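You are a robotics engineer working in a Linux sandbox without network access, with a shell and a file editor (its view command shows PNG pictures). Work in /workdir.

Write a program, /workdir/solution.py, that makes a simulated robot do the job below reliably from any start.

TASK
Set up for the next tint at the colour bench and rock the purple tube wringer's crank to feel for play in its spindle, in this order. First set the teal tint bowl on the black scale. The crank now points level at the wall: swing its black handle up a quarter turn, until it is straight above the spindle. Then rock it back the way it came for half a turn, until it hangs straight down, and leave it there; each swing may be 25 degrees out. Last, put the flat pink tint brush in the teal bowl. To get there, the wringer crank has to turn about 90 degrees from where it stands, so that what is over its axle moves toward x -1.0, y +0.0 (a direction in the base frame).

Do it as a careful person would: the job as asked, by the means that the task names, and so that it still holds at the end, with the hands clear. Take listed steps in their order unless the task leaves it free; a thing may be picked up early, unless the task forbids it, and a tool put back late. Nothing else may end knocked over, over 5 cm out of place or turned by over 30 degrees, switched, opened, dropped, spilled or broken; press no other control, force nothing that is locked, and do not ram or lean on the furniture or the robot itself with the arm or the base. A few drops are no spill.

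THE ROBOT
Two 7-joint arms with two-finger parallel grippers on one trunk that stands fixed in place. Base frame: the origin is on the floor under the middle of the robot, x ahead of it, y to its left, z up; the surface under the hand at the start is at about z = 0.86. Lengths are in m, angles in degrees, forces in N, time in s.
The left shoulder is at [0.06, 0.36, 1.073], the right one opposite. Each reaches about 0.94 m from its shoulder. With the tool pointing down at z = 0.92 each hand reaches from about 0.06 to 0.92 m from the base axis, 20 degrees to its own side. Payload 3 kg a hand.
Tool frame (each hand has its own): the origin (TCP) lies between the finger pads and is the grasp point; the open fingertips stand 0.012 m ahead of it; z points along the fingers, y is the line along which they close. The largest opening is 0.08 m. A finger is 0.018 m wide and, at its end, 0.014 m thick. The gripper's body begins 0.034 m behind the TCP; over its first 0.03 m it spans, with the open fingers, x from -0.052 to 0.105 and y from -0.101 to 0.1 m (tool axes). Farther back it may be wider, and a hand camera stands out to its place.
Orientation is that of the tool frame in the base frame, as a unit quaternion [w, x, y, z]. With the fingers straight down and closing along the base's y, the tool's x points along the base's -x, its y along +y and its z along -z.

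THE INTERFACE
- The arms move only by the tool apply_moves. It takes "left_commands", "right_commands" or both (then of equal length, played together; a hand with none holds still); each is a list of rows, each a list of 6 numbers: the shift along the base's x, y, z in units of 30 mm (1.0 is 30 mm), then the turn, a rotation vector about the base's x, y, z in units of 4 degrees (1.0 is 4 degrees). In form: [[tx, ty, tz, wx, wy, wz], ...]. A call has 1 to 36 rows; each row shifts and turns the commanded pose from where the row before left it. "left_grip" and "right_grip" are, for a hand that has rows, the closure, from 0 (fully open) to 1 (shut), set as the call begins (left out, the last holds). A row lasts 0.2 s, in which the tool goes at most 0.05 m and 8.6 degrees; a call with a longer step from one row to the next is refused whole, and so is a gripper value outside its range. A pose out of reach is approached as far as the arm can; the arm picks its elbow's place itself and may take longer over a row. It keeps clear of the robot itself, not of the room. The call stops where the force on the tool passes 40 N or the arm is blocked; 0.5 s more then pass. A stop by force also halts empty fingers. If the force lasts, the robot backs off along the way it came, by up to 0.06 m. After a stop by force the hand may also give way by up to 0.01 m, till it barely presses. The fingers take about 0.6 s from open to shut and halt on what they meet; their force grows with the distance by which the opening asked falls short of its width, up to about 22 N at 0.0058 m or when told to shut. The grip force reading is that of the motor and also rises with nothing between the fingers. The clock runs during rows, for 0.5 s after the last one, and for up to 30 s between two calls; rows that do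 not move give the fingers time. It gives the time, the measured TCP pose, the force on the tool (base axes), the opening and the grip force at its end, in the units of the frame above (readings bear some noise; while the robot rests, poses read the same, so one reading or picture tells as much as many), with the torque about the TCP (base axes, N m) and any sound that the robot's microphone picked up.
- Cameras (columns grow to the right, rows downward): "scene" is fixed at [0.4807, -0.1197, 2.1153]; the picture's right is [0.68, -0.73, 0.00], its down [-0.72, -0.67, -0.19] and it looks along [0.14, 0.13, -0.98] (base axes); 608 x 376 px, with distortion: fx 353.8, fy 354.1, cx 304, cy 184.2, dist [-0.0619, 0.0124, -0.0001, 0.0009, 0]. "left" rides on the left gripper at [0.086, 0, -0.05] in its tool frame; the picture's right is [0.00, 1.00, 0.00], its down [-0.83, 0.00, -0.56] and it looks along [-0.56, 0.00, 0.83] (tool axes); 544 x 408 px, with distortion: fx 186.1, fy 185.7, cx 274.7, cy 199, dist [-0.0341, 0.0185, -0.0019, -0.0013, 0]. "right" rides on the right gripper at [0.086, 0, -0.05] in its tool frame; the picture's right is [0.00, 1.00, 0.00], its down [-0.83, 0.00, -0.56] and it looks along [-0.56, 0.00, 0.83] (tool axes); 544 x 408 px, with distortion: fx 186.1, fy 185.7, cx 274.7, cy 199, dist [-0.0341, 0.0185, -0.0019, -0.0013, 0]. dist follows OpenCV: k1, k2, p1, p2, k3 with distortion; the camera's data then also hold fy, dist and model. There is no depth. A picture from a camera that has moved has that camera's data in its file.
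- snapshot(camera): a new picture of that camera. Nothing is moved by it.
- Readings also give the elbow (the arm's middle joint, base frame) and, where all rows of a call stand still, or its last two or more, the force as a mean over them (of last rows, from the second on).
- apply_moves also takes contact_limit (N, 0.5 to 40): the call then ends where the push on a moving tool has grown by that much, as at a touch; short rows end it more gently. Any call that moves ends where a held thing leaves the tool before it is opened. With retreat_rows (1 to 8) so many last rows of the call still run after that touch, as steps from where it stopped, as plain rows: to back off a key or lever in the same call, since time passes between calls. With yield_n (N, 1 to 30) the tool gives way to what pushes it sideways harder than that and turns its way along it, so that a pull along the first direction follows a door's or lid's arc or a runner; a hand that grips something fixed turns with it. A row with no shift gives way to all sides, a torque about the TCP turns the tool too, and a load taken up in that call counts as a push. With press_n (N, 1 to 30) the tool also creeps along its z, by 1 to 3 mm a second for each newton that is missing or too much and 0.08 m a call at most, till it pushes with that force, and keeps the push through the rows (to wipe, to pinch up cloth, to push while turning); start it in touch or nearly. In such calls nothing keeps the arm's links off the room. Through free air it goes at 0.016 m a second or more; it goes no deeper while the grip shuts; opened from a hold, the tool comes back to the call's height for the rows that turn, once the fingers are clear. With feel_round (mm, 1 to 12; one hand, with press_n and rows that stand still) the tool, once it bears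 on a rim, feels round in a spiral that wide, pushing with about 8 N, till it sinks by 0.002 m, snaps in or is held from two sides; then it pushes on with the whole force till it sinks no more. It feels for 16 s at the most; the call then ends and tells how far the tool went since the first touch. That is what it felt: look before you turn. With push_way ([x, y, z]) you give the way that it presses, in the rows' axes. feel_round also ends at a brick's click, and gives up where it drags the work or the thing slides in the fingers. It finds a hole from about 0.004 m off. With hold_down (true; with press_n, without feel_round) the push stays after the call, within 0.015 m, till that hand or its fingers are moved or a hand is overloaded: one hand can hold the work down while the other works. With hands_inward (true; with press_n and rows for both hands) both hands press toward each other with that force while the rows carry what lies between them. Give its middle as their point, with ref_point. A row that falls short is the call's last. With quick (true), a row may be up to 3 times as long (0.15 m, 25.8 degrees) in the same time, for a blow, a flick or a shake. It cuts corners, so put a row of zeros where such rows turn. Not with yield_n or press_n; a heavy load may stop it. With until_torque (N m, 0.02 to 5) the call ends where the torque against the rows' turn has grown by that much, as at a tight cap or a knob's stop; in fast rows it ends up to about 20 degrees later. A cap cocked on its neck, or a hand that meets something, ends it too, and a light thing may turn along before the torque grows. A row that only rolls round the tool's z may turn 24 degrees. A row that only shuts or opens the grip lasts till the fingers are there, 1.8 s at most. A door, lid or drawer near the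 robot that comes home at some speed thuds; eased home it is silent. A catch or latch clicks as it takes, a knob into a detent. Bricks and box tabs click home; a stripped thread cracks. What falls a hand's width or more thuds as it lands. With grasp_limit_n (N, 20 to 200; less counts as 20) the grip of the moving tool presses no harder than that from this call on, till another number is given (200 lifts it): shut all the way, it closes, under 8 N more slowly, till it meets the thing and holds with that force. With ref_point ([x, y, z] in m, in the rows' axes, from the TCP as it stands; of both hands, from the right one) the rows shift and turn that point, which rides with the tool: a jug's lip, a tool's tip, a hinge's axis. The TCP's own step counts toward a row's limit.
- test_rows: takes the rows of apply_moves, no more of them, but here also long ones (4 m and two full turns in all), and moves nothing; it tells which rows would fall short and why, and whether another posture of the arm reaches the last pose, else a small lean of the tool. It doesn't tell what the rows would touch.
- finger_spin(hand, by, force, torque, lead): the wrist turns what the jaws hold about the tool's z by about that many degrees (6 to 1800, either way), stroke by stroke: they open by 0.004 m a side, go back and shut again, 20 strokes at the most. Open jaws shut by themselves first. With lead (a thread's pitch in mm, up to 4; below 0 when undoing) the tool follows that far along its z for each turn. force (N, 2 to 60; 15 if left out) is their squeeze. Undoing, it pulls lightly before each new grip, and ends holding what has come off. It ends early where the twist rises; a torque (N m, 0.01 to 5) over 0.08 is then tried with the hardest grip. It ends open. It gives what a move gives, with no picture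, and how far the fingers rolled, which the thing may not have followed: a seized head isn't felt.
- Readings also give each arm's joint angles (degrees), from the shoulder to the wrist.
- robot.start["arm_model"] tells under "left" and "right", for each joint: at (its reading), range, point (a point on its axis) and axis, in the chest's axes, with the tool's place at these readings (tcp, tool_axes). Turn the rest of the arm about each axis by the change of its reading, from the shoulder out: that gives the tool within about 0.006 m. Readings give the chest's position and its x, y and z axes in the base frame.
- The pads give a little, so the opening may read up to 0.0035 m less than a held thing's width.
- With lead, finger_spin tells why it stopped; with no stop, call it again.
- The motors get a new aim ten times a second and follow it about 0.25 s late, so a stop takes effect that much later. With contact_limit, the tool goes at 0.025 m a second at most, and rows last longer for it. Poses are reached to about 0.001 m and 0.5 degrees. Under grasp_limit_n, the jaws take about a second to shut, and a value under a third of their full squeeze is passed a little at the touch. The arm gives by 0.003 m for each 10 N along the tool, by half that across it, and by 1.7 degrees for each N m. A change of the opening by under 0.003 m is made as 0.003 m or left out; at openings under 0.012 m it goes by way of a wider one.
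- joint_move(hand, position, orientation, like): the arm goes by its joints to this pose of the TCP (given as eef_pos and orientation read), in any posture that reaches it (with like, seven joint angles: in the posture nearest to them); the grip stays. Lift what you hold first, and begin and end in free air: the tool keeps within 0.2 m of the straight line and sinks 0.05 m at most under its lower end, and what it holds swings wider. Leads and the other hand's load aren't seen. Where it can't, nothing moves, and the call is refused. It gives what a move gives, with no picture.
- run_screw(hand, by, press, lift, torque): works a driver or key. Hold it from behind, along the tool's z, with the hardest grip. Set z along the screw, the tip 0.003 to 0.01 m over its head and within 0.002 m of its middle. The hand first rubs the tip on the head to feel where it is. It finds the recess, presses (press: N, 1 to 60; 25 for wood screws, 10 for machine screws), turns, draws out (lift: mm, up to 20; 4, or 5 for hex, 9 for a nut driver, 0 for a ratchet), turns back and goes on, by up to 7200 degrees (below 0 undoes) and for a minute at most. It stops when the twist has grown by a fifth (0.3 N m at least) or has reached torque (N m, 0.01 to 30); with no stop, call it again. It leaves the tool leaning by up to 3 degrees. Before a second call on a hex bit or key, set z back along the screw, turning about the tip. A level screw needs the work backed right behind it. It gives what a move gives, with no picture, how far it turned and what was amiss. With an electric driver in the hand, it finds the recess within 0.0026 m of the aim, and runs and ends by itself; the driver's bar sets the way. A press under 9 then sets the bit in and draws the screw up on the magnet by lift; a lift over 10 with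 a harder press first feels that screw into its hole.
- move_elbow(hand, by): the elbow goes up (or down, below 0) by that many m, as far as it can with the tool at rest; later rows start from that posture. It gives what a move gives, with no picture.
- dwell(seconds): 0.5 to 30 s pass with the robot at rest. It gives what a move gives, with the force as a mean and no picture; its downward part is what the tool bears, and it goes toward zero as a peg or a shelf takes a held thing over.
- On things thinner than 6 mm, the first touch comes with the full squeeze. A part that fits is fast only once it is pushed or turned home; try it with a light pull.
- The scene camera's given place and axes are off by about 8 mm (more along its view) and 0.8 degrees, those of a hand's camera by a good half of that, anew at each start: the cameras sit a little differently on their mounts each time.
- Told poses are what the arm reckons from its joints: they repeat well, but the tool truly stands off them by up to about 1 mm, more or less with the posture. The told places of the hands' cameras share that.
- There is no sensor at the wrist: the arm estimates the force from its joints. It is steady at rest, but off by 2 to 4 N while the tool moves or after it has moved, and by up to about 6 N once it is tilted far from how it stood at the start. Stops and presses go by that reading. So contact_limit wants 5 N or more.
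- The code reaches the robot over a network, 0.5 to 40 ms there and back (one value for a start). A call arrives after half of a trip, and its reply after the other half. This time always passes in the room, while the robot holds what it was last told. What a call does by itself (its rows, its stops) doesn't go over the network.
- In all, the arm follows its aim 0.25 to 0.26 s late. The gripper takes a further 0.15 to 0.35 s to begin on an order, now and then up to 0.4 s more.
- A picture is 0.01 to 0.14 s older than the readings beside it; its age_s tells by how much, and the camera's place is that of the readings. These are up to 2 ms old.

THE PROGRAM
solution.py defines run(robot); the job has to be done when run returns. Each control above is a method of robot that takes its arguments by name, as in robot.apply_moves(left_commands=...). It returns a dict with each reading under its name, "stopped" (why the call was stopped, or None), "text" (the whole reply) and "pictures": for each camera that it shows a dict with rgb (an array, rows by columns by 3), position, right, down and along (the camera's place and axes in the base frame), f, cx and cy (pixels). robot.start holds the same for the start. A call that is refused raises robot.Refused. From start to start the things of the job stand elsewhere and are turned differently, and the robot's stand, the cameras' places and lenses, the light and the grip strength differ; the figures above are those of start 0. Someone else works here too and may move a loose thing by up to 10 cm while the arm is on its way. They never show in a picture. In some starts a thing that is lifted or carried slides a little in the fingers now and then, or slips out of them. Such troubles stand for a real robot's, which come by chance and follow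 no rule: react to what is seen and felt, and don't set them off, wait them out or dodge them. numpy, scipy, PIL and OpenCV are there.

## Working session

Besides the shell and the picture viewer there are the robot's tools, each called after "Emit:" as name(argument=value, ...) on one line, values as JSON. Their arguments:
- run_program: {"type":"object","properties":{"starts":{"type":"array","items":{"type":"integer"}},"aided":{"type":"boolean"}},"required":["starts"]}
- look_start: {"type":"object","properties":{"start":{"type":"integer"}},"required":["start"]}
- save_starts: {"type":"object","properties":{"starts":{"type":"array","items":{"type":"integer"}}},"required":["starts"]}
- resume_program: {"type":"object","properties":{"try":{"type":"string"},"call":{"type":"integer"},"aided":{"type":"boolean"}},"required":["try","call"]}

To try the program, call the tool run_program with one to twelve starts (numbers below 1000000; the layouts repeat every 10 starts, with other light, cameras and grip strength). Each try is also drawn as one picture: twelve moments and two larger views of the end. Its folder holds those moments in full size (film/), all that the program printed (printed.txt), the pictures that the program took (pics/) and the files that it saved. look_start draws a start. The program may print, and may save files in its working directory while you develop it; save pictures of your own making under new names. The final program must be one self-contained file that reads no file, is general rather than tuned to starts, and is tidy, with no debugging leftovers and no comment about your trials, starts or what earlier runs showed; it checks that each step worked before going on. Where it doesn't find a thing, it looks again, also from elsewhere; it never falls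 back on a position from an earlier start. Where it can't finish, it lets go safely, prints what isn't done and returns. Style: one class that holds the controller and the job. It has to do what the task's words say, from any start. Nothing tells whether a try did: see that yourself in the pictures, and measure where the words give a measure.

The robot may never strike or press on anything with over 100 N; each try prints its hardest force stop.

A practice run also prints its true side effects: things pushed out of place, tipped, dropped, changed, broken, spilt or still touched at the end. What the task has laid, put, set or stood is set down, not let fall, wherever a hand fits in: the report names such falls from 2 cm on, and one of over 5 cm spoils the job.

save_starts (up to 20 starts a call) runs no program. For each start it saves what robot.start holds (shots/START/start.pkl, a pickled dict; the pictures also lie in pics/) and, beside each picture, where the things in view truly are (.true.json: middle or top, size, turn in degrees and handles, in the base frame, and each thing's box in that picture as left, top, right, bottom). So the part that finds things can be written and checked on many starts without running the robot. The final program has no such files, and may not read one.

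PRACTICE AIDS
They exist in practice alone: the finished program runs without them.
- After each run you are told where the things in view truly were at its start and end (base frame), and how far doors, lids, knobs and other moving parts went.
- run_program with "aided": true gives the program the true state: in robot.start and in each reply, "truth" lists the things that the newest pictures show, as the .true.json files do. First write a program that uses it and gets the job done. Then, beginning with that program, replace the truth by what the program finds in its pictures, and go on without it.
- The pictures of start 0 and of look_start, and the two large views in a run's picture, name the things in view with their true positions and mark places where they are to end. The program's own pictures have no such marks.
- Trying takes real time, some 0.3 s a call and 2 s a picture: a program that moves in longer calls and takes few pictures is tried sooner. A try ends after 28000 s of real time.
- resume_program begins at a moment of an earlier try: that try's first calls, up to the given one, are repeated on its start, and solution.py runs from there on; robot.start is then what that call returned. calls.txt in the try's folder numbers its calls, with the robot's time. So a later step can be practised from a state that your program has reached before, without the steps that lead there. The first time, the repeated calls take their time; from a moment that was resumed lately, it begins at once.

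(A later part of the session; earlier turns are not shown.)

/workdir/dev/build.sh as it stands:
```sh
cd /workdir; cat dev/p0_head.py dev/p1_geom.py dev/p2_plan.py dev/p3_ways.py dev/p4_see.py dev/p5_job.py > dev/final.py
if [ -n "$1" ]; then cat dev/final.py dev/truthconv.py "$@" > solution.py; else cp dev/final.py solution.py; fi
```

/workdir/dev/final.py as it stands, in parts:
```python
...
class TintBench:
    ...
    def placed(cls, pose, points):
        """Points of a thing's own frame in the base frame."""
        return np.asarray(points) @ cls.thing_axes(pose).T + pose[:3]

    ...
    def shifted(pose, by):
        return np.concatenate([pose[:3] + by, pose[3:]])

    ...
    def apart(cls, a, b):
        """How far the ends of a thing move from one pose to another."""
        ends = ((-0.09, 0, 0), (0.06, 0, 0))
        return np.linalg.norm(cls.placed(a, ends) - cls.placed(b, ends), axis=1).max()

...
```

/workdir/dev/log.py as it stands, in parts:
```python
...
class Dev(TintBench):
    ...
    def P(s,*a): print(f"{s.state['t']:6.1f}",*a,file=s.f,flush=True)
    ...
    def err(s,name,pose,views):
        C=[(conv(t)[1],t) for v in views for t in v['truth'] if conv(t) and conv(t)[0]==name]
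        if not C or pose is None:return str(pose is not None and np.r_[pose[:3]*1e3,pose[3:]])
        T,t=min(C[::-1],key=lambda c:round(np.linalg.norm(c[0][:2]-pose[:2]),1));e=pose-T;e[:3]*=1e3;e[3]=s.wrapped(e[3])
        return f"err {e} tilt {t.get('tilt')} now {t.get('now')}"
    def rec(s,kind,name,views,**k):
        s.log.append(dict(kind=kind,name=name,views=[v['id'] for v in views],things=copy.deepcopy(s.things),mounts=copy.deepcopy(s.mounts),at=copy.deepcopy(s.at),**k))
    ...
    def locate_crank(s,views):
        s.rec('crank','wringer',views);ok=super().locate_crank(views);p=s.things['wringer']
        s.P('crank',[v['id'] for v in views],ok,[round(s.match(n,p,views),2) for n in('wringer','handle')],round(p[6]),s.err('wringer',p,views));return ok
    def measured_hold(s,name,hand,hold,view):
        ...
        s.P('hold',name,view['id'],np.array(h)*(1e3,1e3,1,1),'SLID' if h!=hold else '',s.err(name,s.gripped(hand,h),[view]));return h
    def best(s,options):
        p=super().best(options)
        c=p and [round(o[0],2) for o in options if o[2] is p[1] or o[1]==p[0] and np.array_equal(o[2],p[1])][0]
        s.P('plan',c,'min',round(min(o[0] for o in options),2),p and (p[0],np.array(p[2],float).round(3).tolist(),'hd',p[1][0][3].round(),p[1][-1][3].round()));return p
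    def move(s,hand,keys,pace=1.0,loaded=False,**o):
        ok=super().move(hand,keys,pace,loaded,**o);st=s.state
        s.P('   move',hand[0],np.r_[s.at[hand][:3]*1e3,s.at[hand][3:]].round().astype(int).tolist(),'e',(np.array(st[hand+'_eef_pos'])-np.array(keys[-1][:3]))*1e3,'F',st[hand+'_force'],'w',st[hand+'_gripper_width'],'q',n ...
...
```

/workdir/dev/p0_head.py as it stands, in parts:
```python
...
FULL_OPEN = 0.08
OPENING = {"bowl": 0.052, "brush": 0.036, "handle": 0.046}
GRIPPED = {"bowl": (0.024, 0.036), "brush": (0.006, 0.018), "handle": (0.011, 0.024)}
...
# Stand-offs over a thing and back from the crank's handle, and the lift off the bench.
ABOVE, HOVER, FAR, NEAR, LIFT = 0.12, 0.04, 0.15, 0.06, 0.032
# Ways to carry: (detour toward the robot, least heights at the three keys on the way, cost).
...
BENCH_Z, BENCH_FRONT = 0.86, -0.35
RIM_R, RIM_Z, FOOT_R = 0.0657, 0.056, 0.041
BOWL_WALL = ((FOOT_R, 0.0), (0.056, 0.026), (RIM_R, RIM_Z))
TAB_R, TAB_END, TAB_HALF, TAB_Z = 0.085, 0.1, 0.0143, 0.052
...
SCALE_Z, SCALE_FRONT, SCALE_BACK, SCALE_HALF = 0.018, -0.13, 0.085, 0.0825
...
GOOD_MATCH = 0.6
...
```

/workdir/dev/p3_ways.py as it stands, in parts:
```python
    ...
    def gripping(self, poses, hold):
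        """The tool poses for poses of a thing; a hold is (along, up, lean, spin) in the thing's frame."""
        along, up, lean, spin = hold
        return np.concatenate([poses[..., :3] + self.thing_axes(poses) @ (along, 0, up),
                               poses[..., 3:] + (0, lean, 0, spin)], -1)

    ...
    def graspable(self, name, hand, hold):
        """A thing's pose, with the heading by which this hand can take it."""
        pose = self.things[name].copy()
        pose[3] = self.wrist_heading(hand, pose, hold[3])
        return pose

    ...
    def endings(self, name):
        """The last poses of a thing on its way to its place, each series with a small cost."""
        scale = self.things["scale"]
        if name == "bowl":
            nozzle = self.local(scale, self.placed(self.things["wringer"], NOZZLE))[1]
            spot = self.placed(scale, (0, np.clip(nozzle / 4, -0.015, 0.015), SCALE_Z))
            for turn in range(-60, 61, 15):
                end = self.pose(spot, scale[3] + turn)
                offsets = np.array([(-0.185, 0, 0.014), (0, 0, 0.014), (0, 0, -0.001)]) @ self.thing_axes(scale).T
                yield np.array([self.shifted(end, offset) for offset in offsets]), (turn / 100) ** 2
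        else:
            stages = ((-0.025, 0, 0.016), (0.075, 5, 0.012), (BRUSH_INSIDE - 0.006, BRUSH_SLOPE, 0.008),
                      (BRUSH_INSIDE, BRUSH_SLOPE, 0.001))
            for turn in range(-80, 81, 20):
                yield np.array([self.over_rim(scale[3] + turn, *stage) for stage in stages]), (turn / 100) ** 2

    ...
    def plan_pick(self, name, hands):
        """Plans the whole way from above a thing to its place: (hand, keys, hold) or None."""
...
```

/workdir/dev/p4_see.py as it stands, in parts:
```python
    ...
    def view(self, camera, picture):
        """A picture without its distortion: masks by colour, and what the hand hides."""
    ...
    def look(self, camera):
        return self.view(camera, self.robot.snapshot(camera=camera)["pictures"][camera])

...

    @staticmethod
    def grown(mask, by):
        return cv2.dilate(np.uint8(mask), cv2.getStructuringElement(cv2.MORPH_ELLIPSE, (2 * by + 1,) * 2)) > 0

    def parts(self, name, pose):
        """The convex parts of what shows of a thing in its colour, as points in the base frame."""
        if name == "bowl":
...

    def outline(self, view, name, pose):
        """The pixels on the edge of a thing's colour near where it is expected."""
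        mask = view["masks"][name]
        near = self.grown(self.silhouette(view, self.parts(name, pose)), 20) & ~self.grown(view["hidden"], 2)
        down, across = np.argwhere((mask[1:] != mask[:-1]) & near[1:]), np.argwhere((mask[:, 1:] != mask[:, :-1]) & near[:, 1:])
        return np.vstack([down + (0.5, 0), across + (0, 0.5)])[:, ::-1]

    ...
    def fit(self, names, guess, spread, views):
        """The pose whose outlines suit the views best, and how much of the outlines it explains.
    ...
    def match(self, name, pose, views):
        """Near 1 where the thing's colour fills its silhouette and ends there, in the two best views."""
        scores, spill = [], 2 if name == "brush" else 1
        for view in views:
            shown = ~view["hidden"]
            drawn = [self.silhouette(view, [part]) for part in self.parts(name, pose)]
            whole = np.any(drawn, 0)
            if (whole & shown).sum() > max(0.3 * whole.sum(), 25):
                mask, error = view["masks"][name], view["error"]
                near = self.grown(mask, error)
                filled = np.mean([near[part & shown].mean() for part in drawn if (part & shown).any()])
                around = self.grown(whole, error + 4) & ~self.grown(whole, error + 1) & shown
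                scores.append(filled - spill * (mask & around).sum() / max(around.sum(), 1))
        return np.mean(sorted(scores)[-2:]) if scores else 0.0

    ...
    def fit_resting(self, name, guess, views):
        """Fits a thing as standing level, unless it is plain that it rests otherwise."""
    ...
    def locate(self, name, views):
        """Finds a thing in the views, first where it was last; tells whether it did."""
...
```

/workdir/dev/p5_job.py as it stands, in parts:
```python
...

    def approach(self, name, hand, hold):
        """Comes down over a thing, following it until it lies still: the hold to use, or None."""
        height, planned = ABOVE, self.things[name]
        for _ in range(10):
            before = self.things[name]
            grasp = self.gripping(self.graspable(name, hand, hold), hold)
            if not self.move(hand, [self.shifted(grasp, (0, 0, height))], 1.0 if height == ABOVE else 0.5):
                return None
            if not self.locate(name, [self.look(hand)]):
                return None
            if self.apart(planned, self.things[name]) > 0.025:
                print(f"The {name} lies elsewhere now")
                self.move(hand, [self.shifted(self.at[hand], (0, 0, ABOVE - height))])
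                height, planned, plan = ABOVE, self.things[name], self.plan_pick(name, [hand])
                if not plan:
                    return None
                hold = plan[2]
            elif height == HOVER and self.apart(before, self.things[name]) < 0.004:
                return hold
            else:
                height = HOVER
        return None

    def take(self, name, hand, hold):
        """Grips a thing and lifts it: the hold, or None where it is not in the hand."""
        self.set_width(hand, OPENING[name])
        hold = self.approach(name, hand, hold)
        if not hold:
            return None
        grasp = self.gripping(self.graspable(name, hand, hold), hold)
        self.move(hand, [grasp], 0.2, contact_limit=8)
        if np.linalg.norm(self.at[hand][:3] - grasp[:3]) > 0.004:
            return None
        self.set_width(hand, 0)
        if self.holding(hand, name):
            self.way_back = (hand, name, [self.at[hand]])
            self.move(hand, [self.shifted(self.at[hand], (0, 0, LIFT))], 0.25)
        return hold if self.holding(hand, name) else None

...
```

View /workdir/pics/t.png

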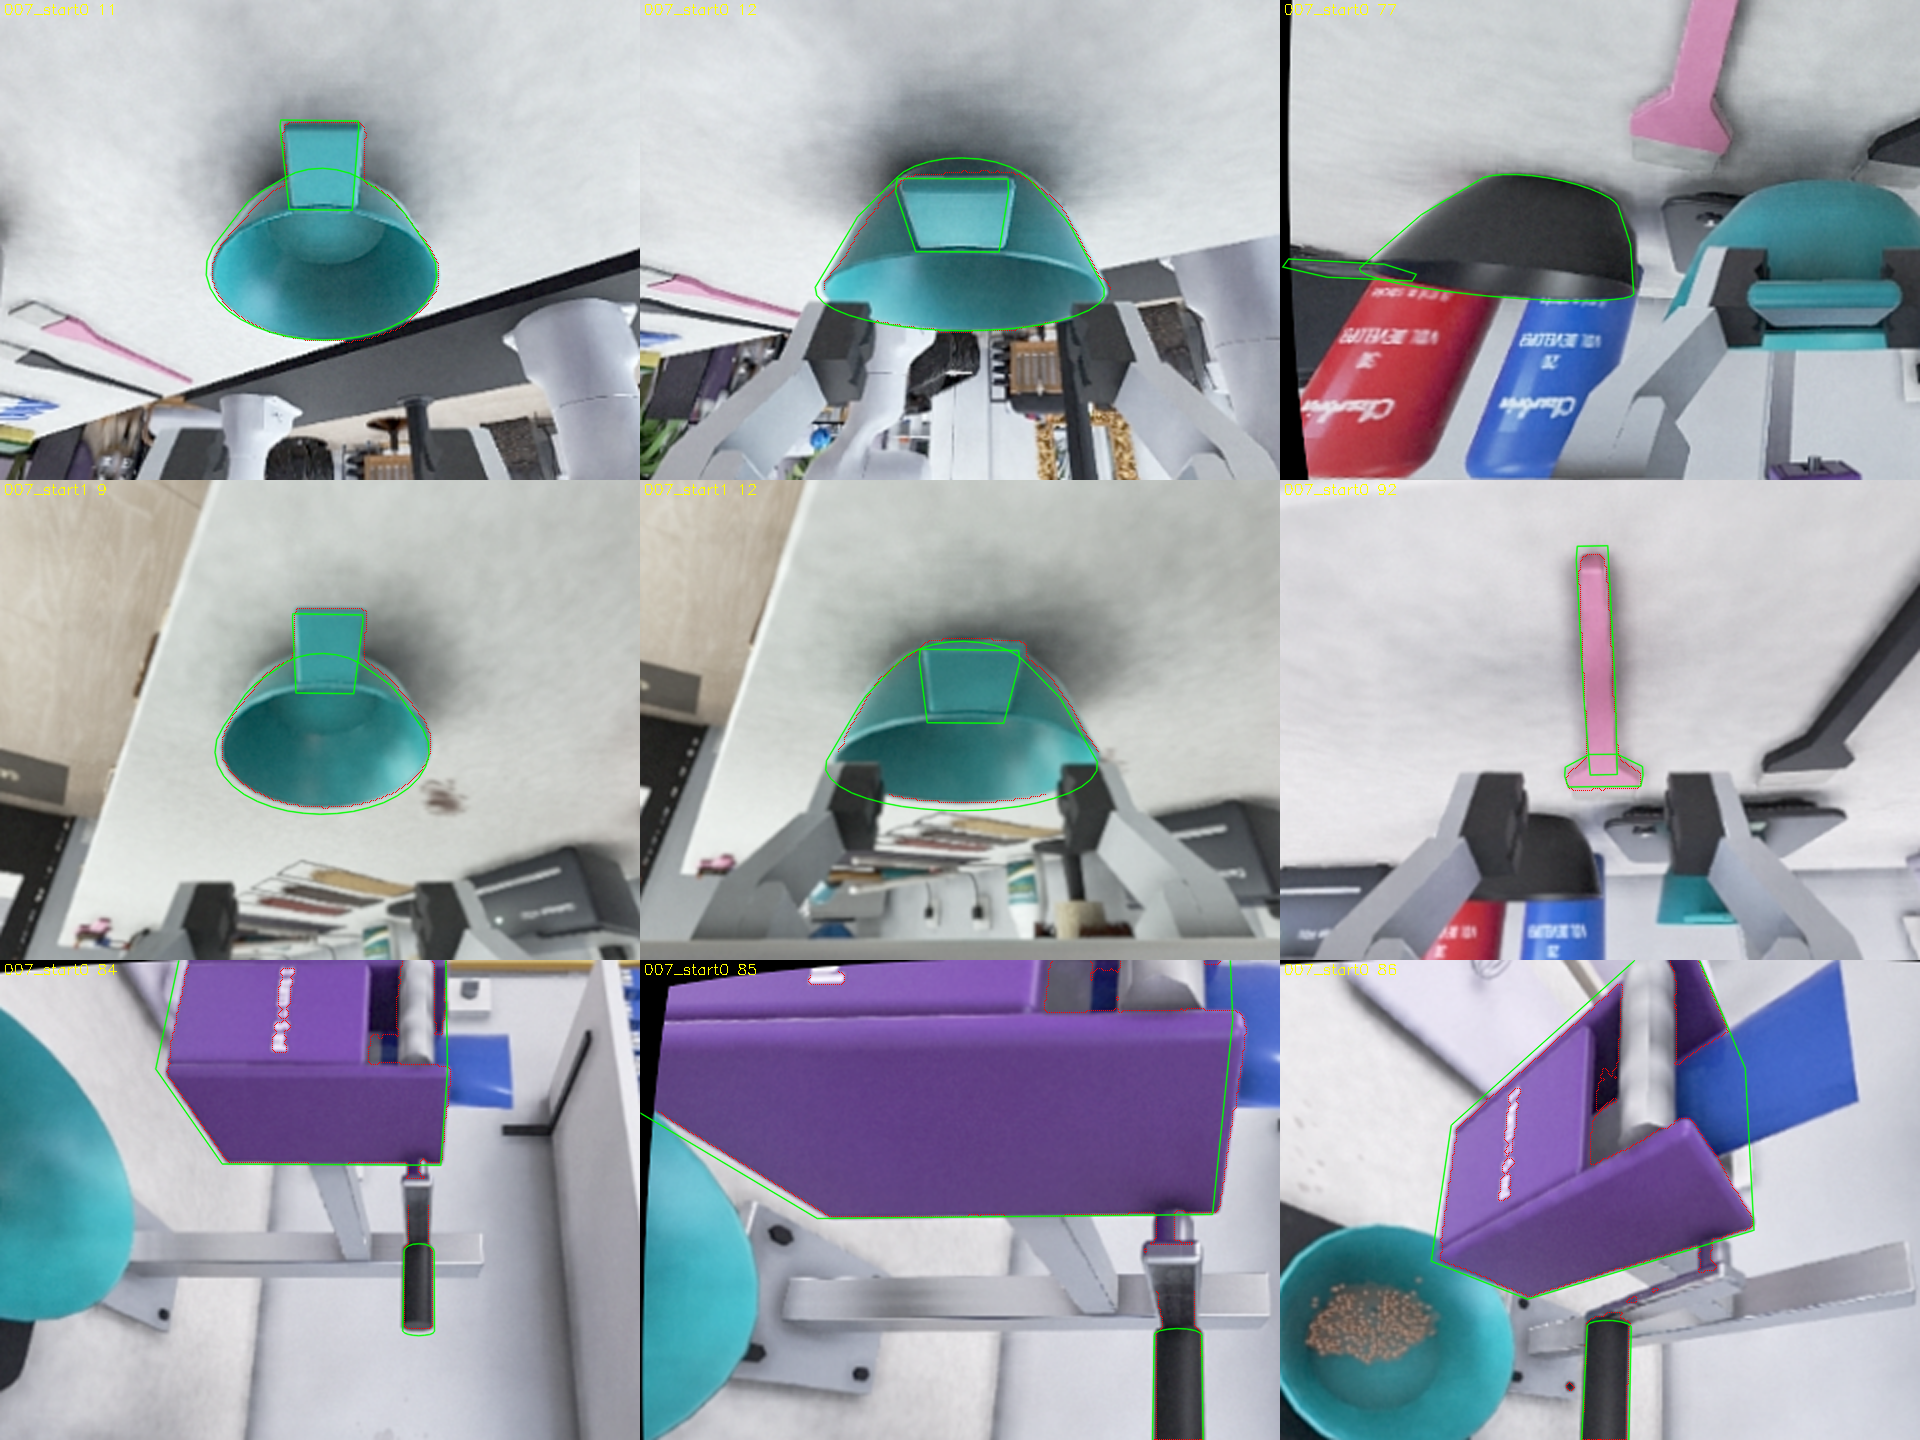

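```bash
cd /workdir; python3 - <<'E'
s=open('dev/p5_job.py').read()
a=s.index('    def approach(');b=s.index('    def take(')
s=s[:a]+'''    def approach(self, name, hand, hold):
        """Comes down over a thing, following it until it lies still: the hold to use, or None."""
        def over(height):
            return self.shifted(self.gripping(self.graspable(name, hand, hold), hold), (0, 0, height))

        planned = self.things[name]
        for _ in range(6):
            if not self.move(hand, [over(ABOVE)]):
                return None
            high = self.look(hand)
            if not self.locate(name, [high]):
                return None
            if self.apart(planned, self.things[name]) > 0.025:
                print(f"The {name} lies elsewhere now")
                planned, plan = self.things[name], self.plan_pick(name, [hand])
                if not plan:
                    return None
                hold = plan[2]
                continue
            if not self.move(hand, [over(HOVER)], 0.5):
                return None
            low = self.look(hand)
            again, _ = self.fit([name], self.things[name], (0.02, 0.02, 0, 1, 0, 0, 0), [low])
            if self.apart(again, self.things[name]) < 0.01 and self.match(name, again, [low]) > GOOD_MATCH:
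                self.things[name] = self.fit_resting(name, again, [high, low])
                return hold
        return None

'''+s[b:]
s=s.replace('''        self.move(hand, [grasp], 0.2, contact_limit=8)
''','''        self.move(hand, [self.shifted(grasp, (0, 0, 0.03)), grasp], 0.2, contact_limit=8)
''')
open('dev/p5_job.py','w').write(s)
s=open('dev/p0_head.py').read()
s=s.replace('"bowl": 0.052,','"bowl": 0.062,').replace('0.12, 0.04, 0.15, 0.06, 0.032','0.12, 0.05, 0.15, 0.06, 0.032').replace('((FOOT_R, 0.0), (0.056, 0.026)','((FOOT_R, 0.0), (0.054, 0.026)').replace('0.0657, 0.056, 0.041','0.0657, 0.056, 0.038')
open('dev/p0_head.py','w').write(s)
s=open('dev/p3_ways.py').read()
s=s.replace('spot = self.placed(scale, (0, np.clip(nozzle / 4, -0.015, 0.015), SCALE_Z))','spot = self.placed(scale, (0, np.clip(nozzle / 3, -0.022, 0.022), SCALE_Z))')
open('dev/p3_ways.py','w').write(s)
s=open('dev/p4_see.py').read()
s=s.replace('''    def outline(self, view, name, pose):''','''    @staticmethod
    def covered(view, name):
        """Where a view tells nothing of a thing."""
        return view["hidden"] | view["masks"]["bowl"] if name == "scale" else view["hidden"]

    def outline(self, view, name, pose):''')
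s=s.replace('20) & ~self.grown(view["hidden"], 2)','20) & ~self.grown(self.covered(view, name), 2)').replace('shown = ~view["hidden"]','shown = ~self.covered(view, name)')
open('dev/p4_see.py','w').write(s)
s=open('dev/log.py').read()
s=s.replace('''    def best(s''','''    def approach(s,name,hand,hold):
        h=super().approach(name,hand,hold);n=len(s.pics)
        V=[dict(id=i,truth=s.pics[i]['truth']) for i in(n-2,n-1)];s.rec('approach',name,V,hand=hand,hold=h)
        s.P('approach',name,n-1,bool(h),s.err(name,s.things[name],V));return h
    def best(s''').replace("round(s.match(n,p,views),2) for","round(float(s.match(n,p,views)),2) for").replace("p[1][0][3].round(),p[1][-1][3].round()","int(p[1][0][3]),int(p[1][-1][3])")
open('dev/log.py','w').write(s)
E
sh dev/build.sh dev/log.py; python3 -c "import solution"
```

```text
(no output)
```

Emit:
run_program(starts=[2,3,4,5,6,7,8,9], aided=true)

```text
start 2: the program ran to its end; ended at 137 s after 84 calls; force stops 0; side effects: none; picture: runs/008_start2/film.png
truly, at the start (base frame, m): tint bowl middle [0.601, -0.033, 0.888], turned 86.0 degrees; kitchen scale pan top [0.828, 0.153, 0.878], turned -90.0 degrees; wringer crank middle [0.888, 0.05, 1.108], turned to 90.0 degrees (shut 0.0, open 360.0); tint brush middle [0.565, 0.123, 0.863], turned 0.0 degrees
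truly, at the end (base frame, m): tint bowl middle [0.811, 0.138, 0.906], turned -177.0 degrees; kitchen scale pan top [0.828, 0.153, 0.878], turned -90.0 degrees; wringer crank middle [0.852, 0.05, 1.07], turned to 5.1 degrees (shut 0.0, open 360.0); tint brush middle [0.773, 0.137, 0.935], turned 2.0 degrees; sponge middle [0.51, 0.55, 0.876]; colour cream tube middle [0.596, 0.4, 0.869], turned -90.0 degrees; colour cream tube middle [0.596, 0.345, 0.869], turned -90.0 degrees; tint bowl middle [0.632, 0.53, 0.888], turned 180.0 degrees
truly, parts that move: wringer crank turns from 0 (shut) to 360 (open) degrees: 90 at the start, 5.1 to 166.6 on the way, 5.1 at the end; kitchen scale tare button slides from 0 (shut) to 2 (open) mm: -0 at the start, -0 to -0 on the way, -0 at the end; 20 vol developer pump slides from 0 (shut) to 13 (open) mm: -0 at the start, -0 to -0 on the way, -0 at the end; 30 vol developer pump slides from 0 (shut) to 13 (open) mm: -0 at the start, -0 to -0 on the way, -0 at the end; far left top colour drawer slides from 0 (shut) to 352 (open) mm: 0.3 at the start, 0.3 to 0.3 on the way, 0.3 at the end; mixer whisk turns from 0 (shut) to 360 (open) degrees: 0 at the start, 0 to 0 on the way, 0 at the end; mixer switch turns from -12 (shut) to 12 (open) degrees: -12 at the start, -12 to -12 on the way, -12 at the end
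Done: set the teal bowl on the scale
Done: rock the wringer's crank
The brush has slid in the fingers
Done: put the pink brush in the bowl

start 3: the program ran to its end; ended at 126 s after 78 calls; force stops 0; side effects: none; picture: runs/008_start3/film.png
truly, at the start (base frame, m): tint bowl middle [0.42, -0.123, 0.888], turned -175.0 degrees; kitchen scale pan top [0.678, 0.216, 0.878], turned -90.0 degrees; wringer crank middle [0.738, 0.1, 1.108], turned to 90.0 degrees (shut 0.0, open 360.0); tint brush middle [0.378, 0.123, 0.863], turned -3.0 degrees; colour cream tube middle [0.68, 0.16, 1.08], turned -90.0 degrees
truly, at the end (base frame, m): tint bowl middle [0.668, 0.209, 0.906], turned 158.0 degrees; kitchen scale pan top [0.678, 0.216, 0.878], turned -90.0 degrees; wringer crank middle [0.707, 0.1, 1.07], turned to 12.5 degrees (shut 0.0, open 360.0); tint brush middle [0.628, 0.206, 0.936], turned -1.0 degrees; colour cream tube middle [0.446, 0.45, 0.869], turned -90.0 degrees; colour cream tube middle [0.446, 0.395, 0.869], turned -90.0 degrees; tube cap middle [0.51, 0.45, 0.874], turned -90.0 degrees; sponge middle [0.36, 0.6, 0.876]; tint bowl middle [0.482, 0.58, 0.888], turned 180.0 degrees; tube cap middle [0.51, 0.395, 0.874], turned -90.0 degrees; colour cream tube middle [0.446, 0.34, 0.869], turned -90.0 degrees; tube cap middle [0.51, 0.34, 0.874], turned -90.0 degrees; tint brush middle [0.415, 0.256, 0.863], turned 0.0 degrees
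truly, parts that move: wringer crank turns from 0 (shut) to 360 (open) degrees: 90 at the start, 12.4 to 174 on the way, 12.5 at the end; kitchen scale tare button slides from 0 (shut) to 2 (open) mm: -0 at the start, -0 to -0 on the way, -0 at the end; far left top colour drawer slides from 0 (shut) to 352 (open) mm: 0.3 at the start, 0.3 to 0.3 on the way, 0.3 at the end; mixer whisk turns from 0 (shut) to 360 (open) degrees: 0 at the start, 0 to 0 on the way, 0 at the end; mixer switch turns from -12 (shut) to 12 (open) degrees: -12 at the start, -12 to -12 on the way, -12 at the end; mixer head turns from 0 (shut) to 65 (open) degrees: -0 at the start, -0 to -0 on the way, -0 at the end; 20 vol developer pump slides from 0 (shut) to 13 (open) mm: -0 at the start, -0 to -0 on the way, -0 at the end; 30 vol developer pump slides from 0 (shut) to 13 (open) mm: -0 at the start, -0 to -0 on the way, -0 at the end
Done: set the teal bowl on the scale
Done: rock the wringer's crank
The brush has slid in the fingers
Done: put the pink brush in the bowl

start 4: the program ran to its end; ended at 153 s after 96 calls; force stops 0; side effects: none; picture: runs/008_start4/film.png
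truly, at the start (base frame, m): tint bowl middle [0.469, -0.242, 0.888], turned 139.0 degrees; kitchen scale pan top [0.728, 0.043, 0.878], turned -90.0 degrees; wringer crank middle [0.788, 0.05, 1.108], turned to 90.0 degrees (shut 0.0, open 360.0); tint brush middle [0.444, -0.026, 0.863], turned -6.0 degrees; colour cream tube middle [0.73, 0.11, 1.08], turned -90.0 degrees
truly, at the end (base frame, m): tint bowl middle [0.745, 0.058, 0.906], turned -162.0 degrees; kitchen scale pan top [0.728, 0.043, 0.878], turned -90.0 degrees; wringer crank middle [0.757, 0.05, 1.07], turned to 11.3 degrees (shut 0.0, open 360.0); tint brush middle [0.71, 0.042, 0.935], turned 22.0 degrees; sponge middle [0.41, 0.55, 0.876]; colour cream tube middle [0.496, 0.4, 0.869], turned -90.0 degrees; tint bowl middle [0.532, 0.53, 0.888], turned 180.0 degrees; colour cream tube middle [0.496, 0.345, 0.869], turned -90.0 degrees; tube cap middle [0.56, 0.4, 0.874], turned -90.0 degrees; tube cap middle [0.56, 0.345, 0.874], turned -90.0 degrees; colour cream tube middle [0.496, 0.29, 0.869], turned -90.0 degrees; tube cap middle [0.56, 0.29, 0.874], turned -90.0 degrees
truly, parts that move: wringer crank turns from 0 (shut) to 360 (open) degrees: 90 at the start, 11.3 to 179.5 on the way, 11.3 at the end; kitchen scale tare button slides from 0 (shut) to 2 (open) mm: -0 at the start, -0 to -0 on the way, -0 at the end; 30 vol developer pump slides from 0 (shut) to 13 (open) mm: -0 at the start, -0 to -0 on the way, -0 at the end; far left top colour drawer slides from 0 (shut) to 352 (open) mm: 0.3 at the start, 0.3 to 0.3 on the way, 0.3 at the end; 20 vol developer pump slides from 0 (shut) to 13 (open) mm: -0 at the start, -0 to -0 on the way, -0 at the end; mixer switch turns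 from -12 (shut) to 12 (open) degrees: -12 at the start, -12 to -12 on the way, -12 at the end; mixer head turns from 0 (shut) to 65 (open) degrees: -0 at the start, -0 to -0 on the way, -0 at the end
The bowl has slid in the fingers
The bowl has slid in the fingers
Done: set the teal bowl on the scale
Done: rock the wringer's crank
The left hand stopped short: stopped in row 6 (left hand): the held thing left the tool; the commanded pose is now the measured one
The brush has slid in the fingers
Done: put the pink brush in the bowl

start 5: the program ran to its end; ended at 177 s after 117 calls; force stops 0; side effects: none; picture: runs/008_start5/film.png
truly, at the start (base frame, m): tint bowl middle [0.535, -0.282, 0.888], turned -116.0 degrees; kitchen scale pan top [0.778, 0.086, 0.878], turned -90.0 degrees; wringer crank middle [0.838, 0.05, 1.108], turned to 90.0 degrees (shut 0.0, open 360.0); tint brush middle [0.515, 0.056, 0.863], turned 0.0 degrees
truly, at the end (base frame, m): tint bowl middle [0.768, 0.094, 0.906], turned -161.0 degrees; kitchen scale pan top [0.778, 0.086, 0.878], turned -90.0 degrees; wringer crank middle [0.808, 0.05, 1.07], turned to 13.3 degrees (shut 0.0, open 360.0); tint brush middle [0.725, 0.104, 0.937], turned 4.0 degrees; sponge middle [0.46, 0.55, 0.876]; colour cream tube middle [0.546, 0.4, 0.869], turned -90.0 degrees; tint bowl middle [0.582, 0.53, 0.888], turned 180.0 degrees; colour cream tube middle [0.546, 0.345, 0.869], turned -90.0 degrees; tube cap middle [0.61, 0.4, 0.874], turned -90.0 degrees; colour cream tube middle [0.546, 0.29, 0.869], turned -90.0 degrees; tube cap middle [0.61, 0.345, 0.874], turned -90.0 degrees
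truly, parts that move: wringer crank turns from 0 (shut) to 360 (open) degrees: 90 at the start, 13.3 to 176.2 on the way, 13.3 at the end; 30 vol developer pump slides from 0 (shut) to 13 (open) mm: -0 at the start, -0 to -0 on the way, -0 at the end; kitchen scale tare button slides from 0 (shut) to 2 (open) mm: -0 at the start, -0 to -0 on the way, -0 at the end; 20 vol developer pump slides from 0 (shut) to 13 (open) mm: -0 at the start, -0 to -0 on the way, -0 at the end; mixer switch turns from -12 (shut) to 12 (open) degrees: -12 at the start, -12 to -12 on the way, -12 at the end; mixer head turns from 0 (shut) to 65 (open) degrees: -0 at the start, -0 to -0 on the way, -0 at the end; far left top colour drawer slides from 0 (shut) to 352 (open) mm: 0.3 at the start, 0.3 to 0.3 on the way, 0.3 at the end
The right hand stopped short: stopped in row 6 (right hand): the held thing left the tool; the commanded pose is now the measured one
The bowl lies elsewhere now
The bowl has slid in the fingers
The right hand stopped short: stopped in row 7 (right hand): the force on the tool changed by as much as was asked; the commanded pose now lies on the row's line, as far along as the tool got
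Done: set the teal bowl on the scale
Done: rock the wringer's crank
The right hand stopped short: stopped in row 5 (right hand): the held thing left the tool; the commanded pose is now the measured one
The brush has slid in the fingers
Done: put the pink brush in the bowl

start 6: the program ran to its end; ended at 121 s after 78 calls; force stops 0; side effects: none; picture: runs/008_start6/film.png
truly, at the start (base frame, m): tint bowl middle [0.584, -0.156, 0.888], turned -154.0 degrees; kitchen scale pan top [0.728, 0.224, 0.878], turned -90.0 degrees; wringer crank middle [0.788, 0.1, 1.108], turned to 90.0 degrees (shut 0.0, open 360.0); tint brush middle [0.465, 0.194, 0.863], turned 0.0 degrees; colour cream tube middle [0.73, 0.16, 1.08], turned -90.0 degrees
truly, at the end (base frame, m): tint bowl middle [0.727, 0.207, 0.906], turned -179.0 degrees; kitchen scale pan top [0.728, 0.224, 0.878], turned -90.0 degrees; wringer crank middle [0.757, 0.1, 1.07], turned to 12.1 degrees (shut 0.0, open 360.0); tint brush middle [0.69, 0.212, 0.935], turned -5.0 degrees; colour cream tube middle [0.496, 0.45, 0.869], turned -90.0 degrees; sponge middle [0.41, 0.6, 0.876]; colour cream tube middle [0.496, 0.395, 0.869], turned -90.0 degrees; colour cream tube middle [0.496, 0.34, 0.869], turned -90.0 degrees; tube cap middle [0.56, 0.45, 0.874], turned -90.0 degrees; tint bowl middle [0.532, 0.58, 0.888], turned 180.0 degrees; tube cap middle [0.56, 0.395, 0.874], turned -90.0 degrees; tube cap middle [0.56, 0.34, 0.874], turned -90.0 degrees; tint brush middle [0.465, 0.264, 0.863], turned 0.0 degrees
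truly, parts that move: wringer crank turns from 0 (shut) to 360 (open) degrees: 90 at the start, 12 to 177.8 on the way, 12.1 at the end; 30 vol developer pump slides from 0 (shut) to 13 (open) mm: -0 at the start, -0 to -0 on the way, -0 at the end; 20 vol developer pump slides from 0 (shut) to 13 (open) mm: -0 at the start, -0 to -0 on the way, -0 at the end; kitchen scale tare button slides from 0 (shut) to 2 (open) mm: -0 at the start, -0 to -0 on the way, -0 at the end; far left top colour drawer slides from 0 (shut) to 352 (open) mm: 0.3 at the start, 0.3 to 0.3 on the way, 0.3 at the end; mixer whisk turns from 0 (shut) to 360 (open) degrees: 0 at the start, 0 to 0 on the way, 0 at the end; mixer switch turns from -12 (shut) to 12 (open) degrees: -12 at the start, -12 to -12 on the way, -12 at the end; mixer head turns from 0 (shut) to 65 (open) degrees: -0 at the start, -0 to -0 on the way, -0 at the end
The bowl has slid in the fingers
Done: set the teal bowl on the scale
Done: rock the wringer's crank
The brush has slid in the fingers
The brush has slid in the fingers
Done: put the pink brush in the bowl

start 7: the program ran to its end; ended at 450 s after 240 calls; force stops 0; side effects: none; picture: runs/008_start7/film.png
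truly, at the start (base frame, m): tint bowl middle [0.552, -0.082, 0.888], turned -7.0 degrees; kitchen scale pan top [0.828, 0.193, 0.878], turned -90.0 degrees; wringer crank middle [0.888, 0.05, 1.108], turned to 90.0 degrees (shut 0.0, open 360.0); tint brush middle [0.555, 0.138, 0.863], turned -168.0 degrees; colour cream tube middle [0.83, 0.11, 1.08], turned -90.0 degrees
truly, at the end (base frame, m): tint bowl middle [0.813, 0.16, 0.906], turned 166.0 degrees; kitchen scale pan top [0.828, 0.193, 0.878], turned -90.0 degrees; wringer crank middle [0.854, 0.05, 1.07], turned to 7.5 degrees (shut 0.0, open 360.0); tint brush middle [0.546, 0.066, 0.863], turned -164.0 degrees; sponge middle [0.51, 0.55, 0.876]; colour cream tube middle [0.596, 0.4, 0.869], turned -90.0 degrees; colour cream tube middle [0.596, 0.345, 0.869], turned -90.0 degrees; tint bowl middle [0.632, 0.53, 0.888], turned 180.0 degrees
truly, parts that move: wringer crank turns from 0 (shut) to 360 (open) degrees: 90 at the start, 7.5 to 168.8 on the way, 7.5 at the end; kitchen scale tare button slides from 0 (shut) to 2 (open) mm: -0 at the start, -0 to -0 on the way, -0 at the end; 20 vol developer pump slides from 0 (shut) to 13 (open) mm: -0 at the start, -0 to -0 on the way, -0 at the end; 30 vol developer pump slides from 0 (shut) to 13 (open) mm: -0 at the start, -0 to -0 on the way, -0 at the end; far left top colour drawer slides from 0 (shut) to 352 (open) mm: 0.3 at the start, 0.3 to 0.3 on the way, 0.3 at the end; mixer whisk turns from 0 (shut) to 360 (open) degrees: 0 at the start, 0 to 0 on the way, 0 at the end; mixer switch turns from -12 (shut) to 12 (open) degrees: -12 at the start, -12 to -12 on the way, -12 at the end
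Done: set the teal bowl on the scale
Done: rock the wringer's crank
The brush lies elsewhere now
The brush lies elsewhere now
The brush has slid in the fingers
The brush has slid in the fingers
The brush has slid in the fingers
The brush has slid in the fingers
The brush has slid in the fingers
The brush has slid in the fingers
The brush has slid in the fingers
Stopped, as the brush could not be brought to its place. Not done: put the pink brush in the bowl

start 8: the program ran to its end; ended at 133 s after 79 calls; force stops 0; side effects: none; picture: runs/008_start8/film.png
truly, at the start (base frame, m): tint bowl middle [0.479, -0.147, 0.888], turned -63.0 degrees; kitchen scale pan top [0.728, 0.107, 0.878], turned -90.0 degrees; wringer crank middle [0.788, 0.1, 1.108], turned to 90.0 degrees (shut 0.0, open 360.0); tint brush middle [0.453, 0.035, 0.863], turned -173.0 degrees; colour cream tube middle [0.73, 0.16, 1.08], turned -90.0 degrees
truly, at the end (base frame, m): tint bowl middle [0.712, 0.122, 0.906], turned -164.0 degrees; kitchen scale pan top [0.728, 0.107, 0.878], turned -90.0 degrees; wringer crank middle [0.758, 0.1, 1.071], turned to 13.8 degrees (shut 0.0, open 360.0); tint brush middle [0.68, 0.098, 0.935], turned 30.0 degrees; colour cream tube middle [0.496, 0.45, 0.869], turned -90.0 degrees; sponge middle [0.41, 0.6, 0.876]; colour cream tube middle [0.496, 0.395, 0.869], turned -90.0 degrees; tube cap middle [0.56, 0.45, 0.874], turned -90.0 degrees; colour cream tube middle [0.496, 0.34, 0.869], turned -90.0 degrees; tint bowl middle [0.532, 0.58, 0.888], turned 180.0 degrees; tube cap middle [0.56, 0.395, 0.874], turned -90.0 degrees; tube cap middle [0.56, 0.34, 0.874], turned -90.0 degrees
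truly, parts that move: wringer crank turns from 0 (shut) to 360 (open) degrees: 90 at the start, 13.7 to 177.8 on the way, 13.8 at the end; kitchen scale tare button slides from 0 (shut) to 2 (open) mm: -0 at the start, -0 to -0 on the way, -0 at the end; 30 vol developer pump slides from 0 (shut) to 13 (open) mm: -0 at the start, -0 to -0 on the way, -0 at the end; 20 vol developer pump slides from 0 (shut) to 13 (open) mm: -0 at the start, -0 to -0 on the way, -0 at the end; mixer head turns from 0 (shut) to 65 (open) degrees: -0 at the start, -0 to -0 on the way, -0 at the end; far left top colour drawer slides from 0 (shut) to 352 (open) mm: 0.3 at the start, 0.3 to 0.3 on the way, 0.3 at the end
The bowl has slid in the fingers
Done: set the teal bowl on the scale
Done: rock the wringer's crank
The brush has slid in the fingers
Done: put the pink brush in the bowl

start 9: the program ran to its end; ended at 130 s after 78 calls; force stops 0; side effects: none; picture: runs/008_start9/film.png
truly, at the start (base frame, m): tint bowl middle [0.386, -0.224, 0.888], turned -26.0 degrees; kitchen scale pan top [0.678, 0.125, 0.878], turned -90.0 degrees; wringer crank middle [0.738, 0.1, 1.108], turned to 90.0 degrees (shut 0.0, open 360.0); tint brush middle [0.439, 0.029, 0.863], turned -43.0 degrees; colour cream tube middle [0.68, 0.16, 1.08], turned -90.0 degrees
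truly, at the end (base frame, m): tint bowl middle [0.68, 0.124, 0.906], turned -164.0 degrees; kitchen scale pan top [0.678, 0.125, 0.878], turned -90.0 degrees; wringer crank middle [0.706, 0.1, 1.07], turned to 11.2 degrees (shut 0.0, open 360.0); tint brush middle [0.659, 0.09, 0.934], turned 45.0 degrees; colour cream tube middle [0.446, 0.45, 0.869], turned -90.0 degrees; colour cream tube middle [0.446, 0.395, 0.869], turned -90.0 degrees; tube cap middle [0.51, 0.45, 0.874], turned -90.0 degrees; sponge middle [0.36, 0.6, 0.876]; tint bowl middle [0.482, 0.58, 0.888], turned 180.0 degrees; tube cap middle [0.51, 0.395, 0.874], turned -90.0 degrees; colour cream tube middle [0.446, 0.34, 0.869], turned -90.0 degrees; tube cap middle [0.51, 0.34, 0.874], turned -90.0 degrees
truly, parts that move: wringer crank turns from 0 (shut) to 360 (open) degrees: 90 at the start, 11.2 to 176.7 on the way, 11.2 at the end; 30 vol developer pump slides from 0 (shut) to 13 (open) mm: -0 at the start, -0 to -0 on the way, -0 at the end; kitchen scale tare button slides from 0 (shut) to 2 (open) mm: -0 at the start, -0 to -0 on the way, -0 at the end; 20 vol developer pump slides from 0 (shut) to 13 (open) mm: -0 at the start, -0 to -0 on the way, -0 at the end; mixer switch turns from -12 (shut) to 12 (open) degrees: -12 at the start, -12 to -12 on the way, -12 at the end; mixer head turns from 0 (shut) to 65 (open) degrees: -0 at the start, -0 to -0 on the way, -0 at the end; far left top colour drawer slides from 0 (shut) to 352 (open) mm: 0.3 at the start, 0.3 to 0.3 on the way, 0.3 at the end
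The bowl has slid in the fingers
Done: set the teal bowl on the scale
Done: rock the wringer's crank
The brush has slid in the fingers
Done: put the pink brush in the bowl
```

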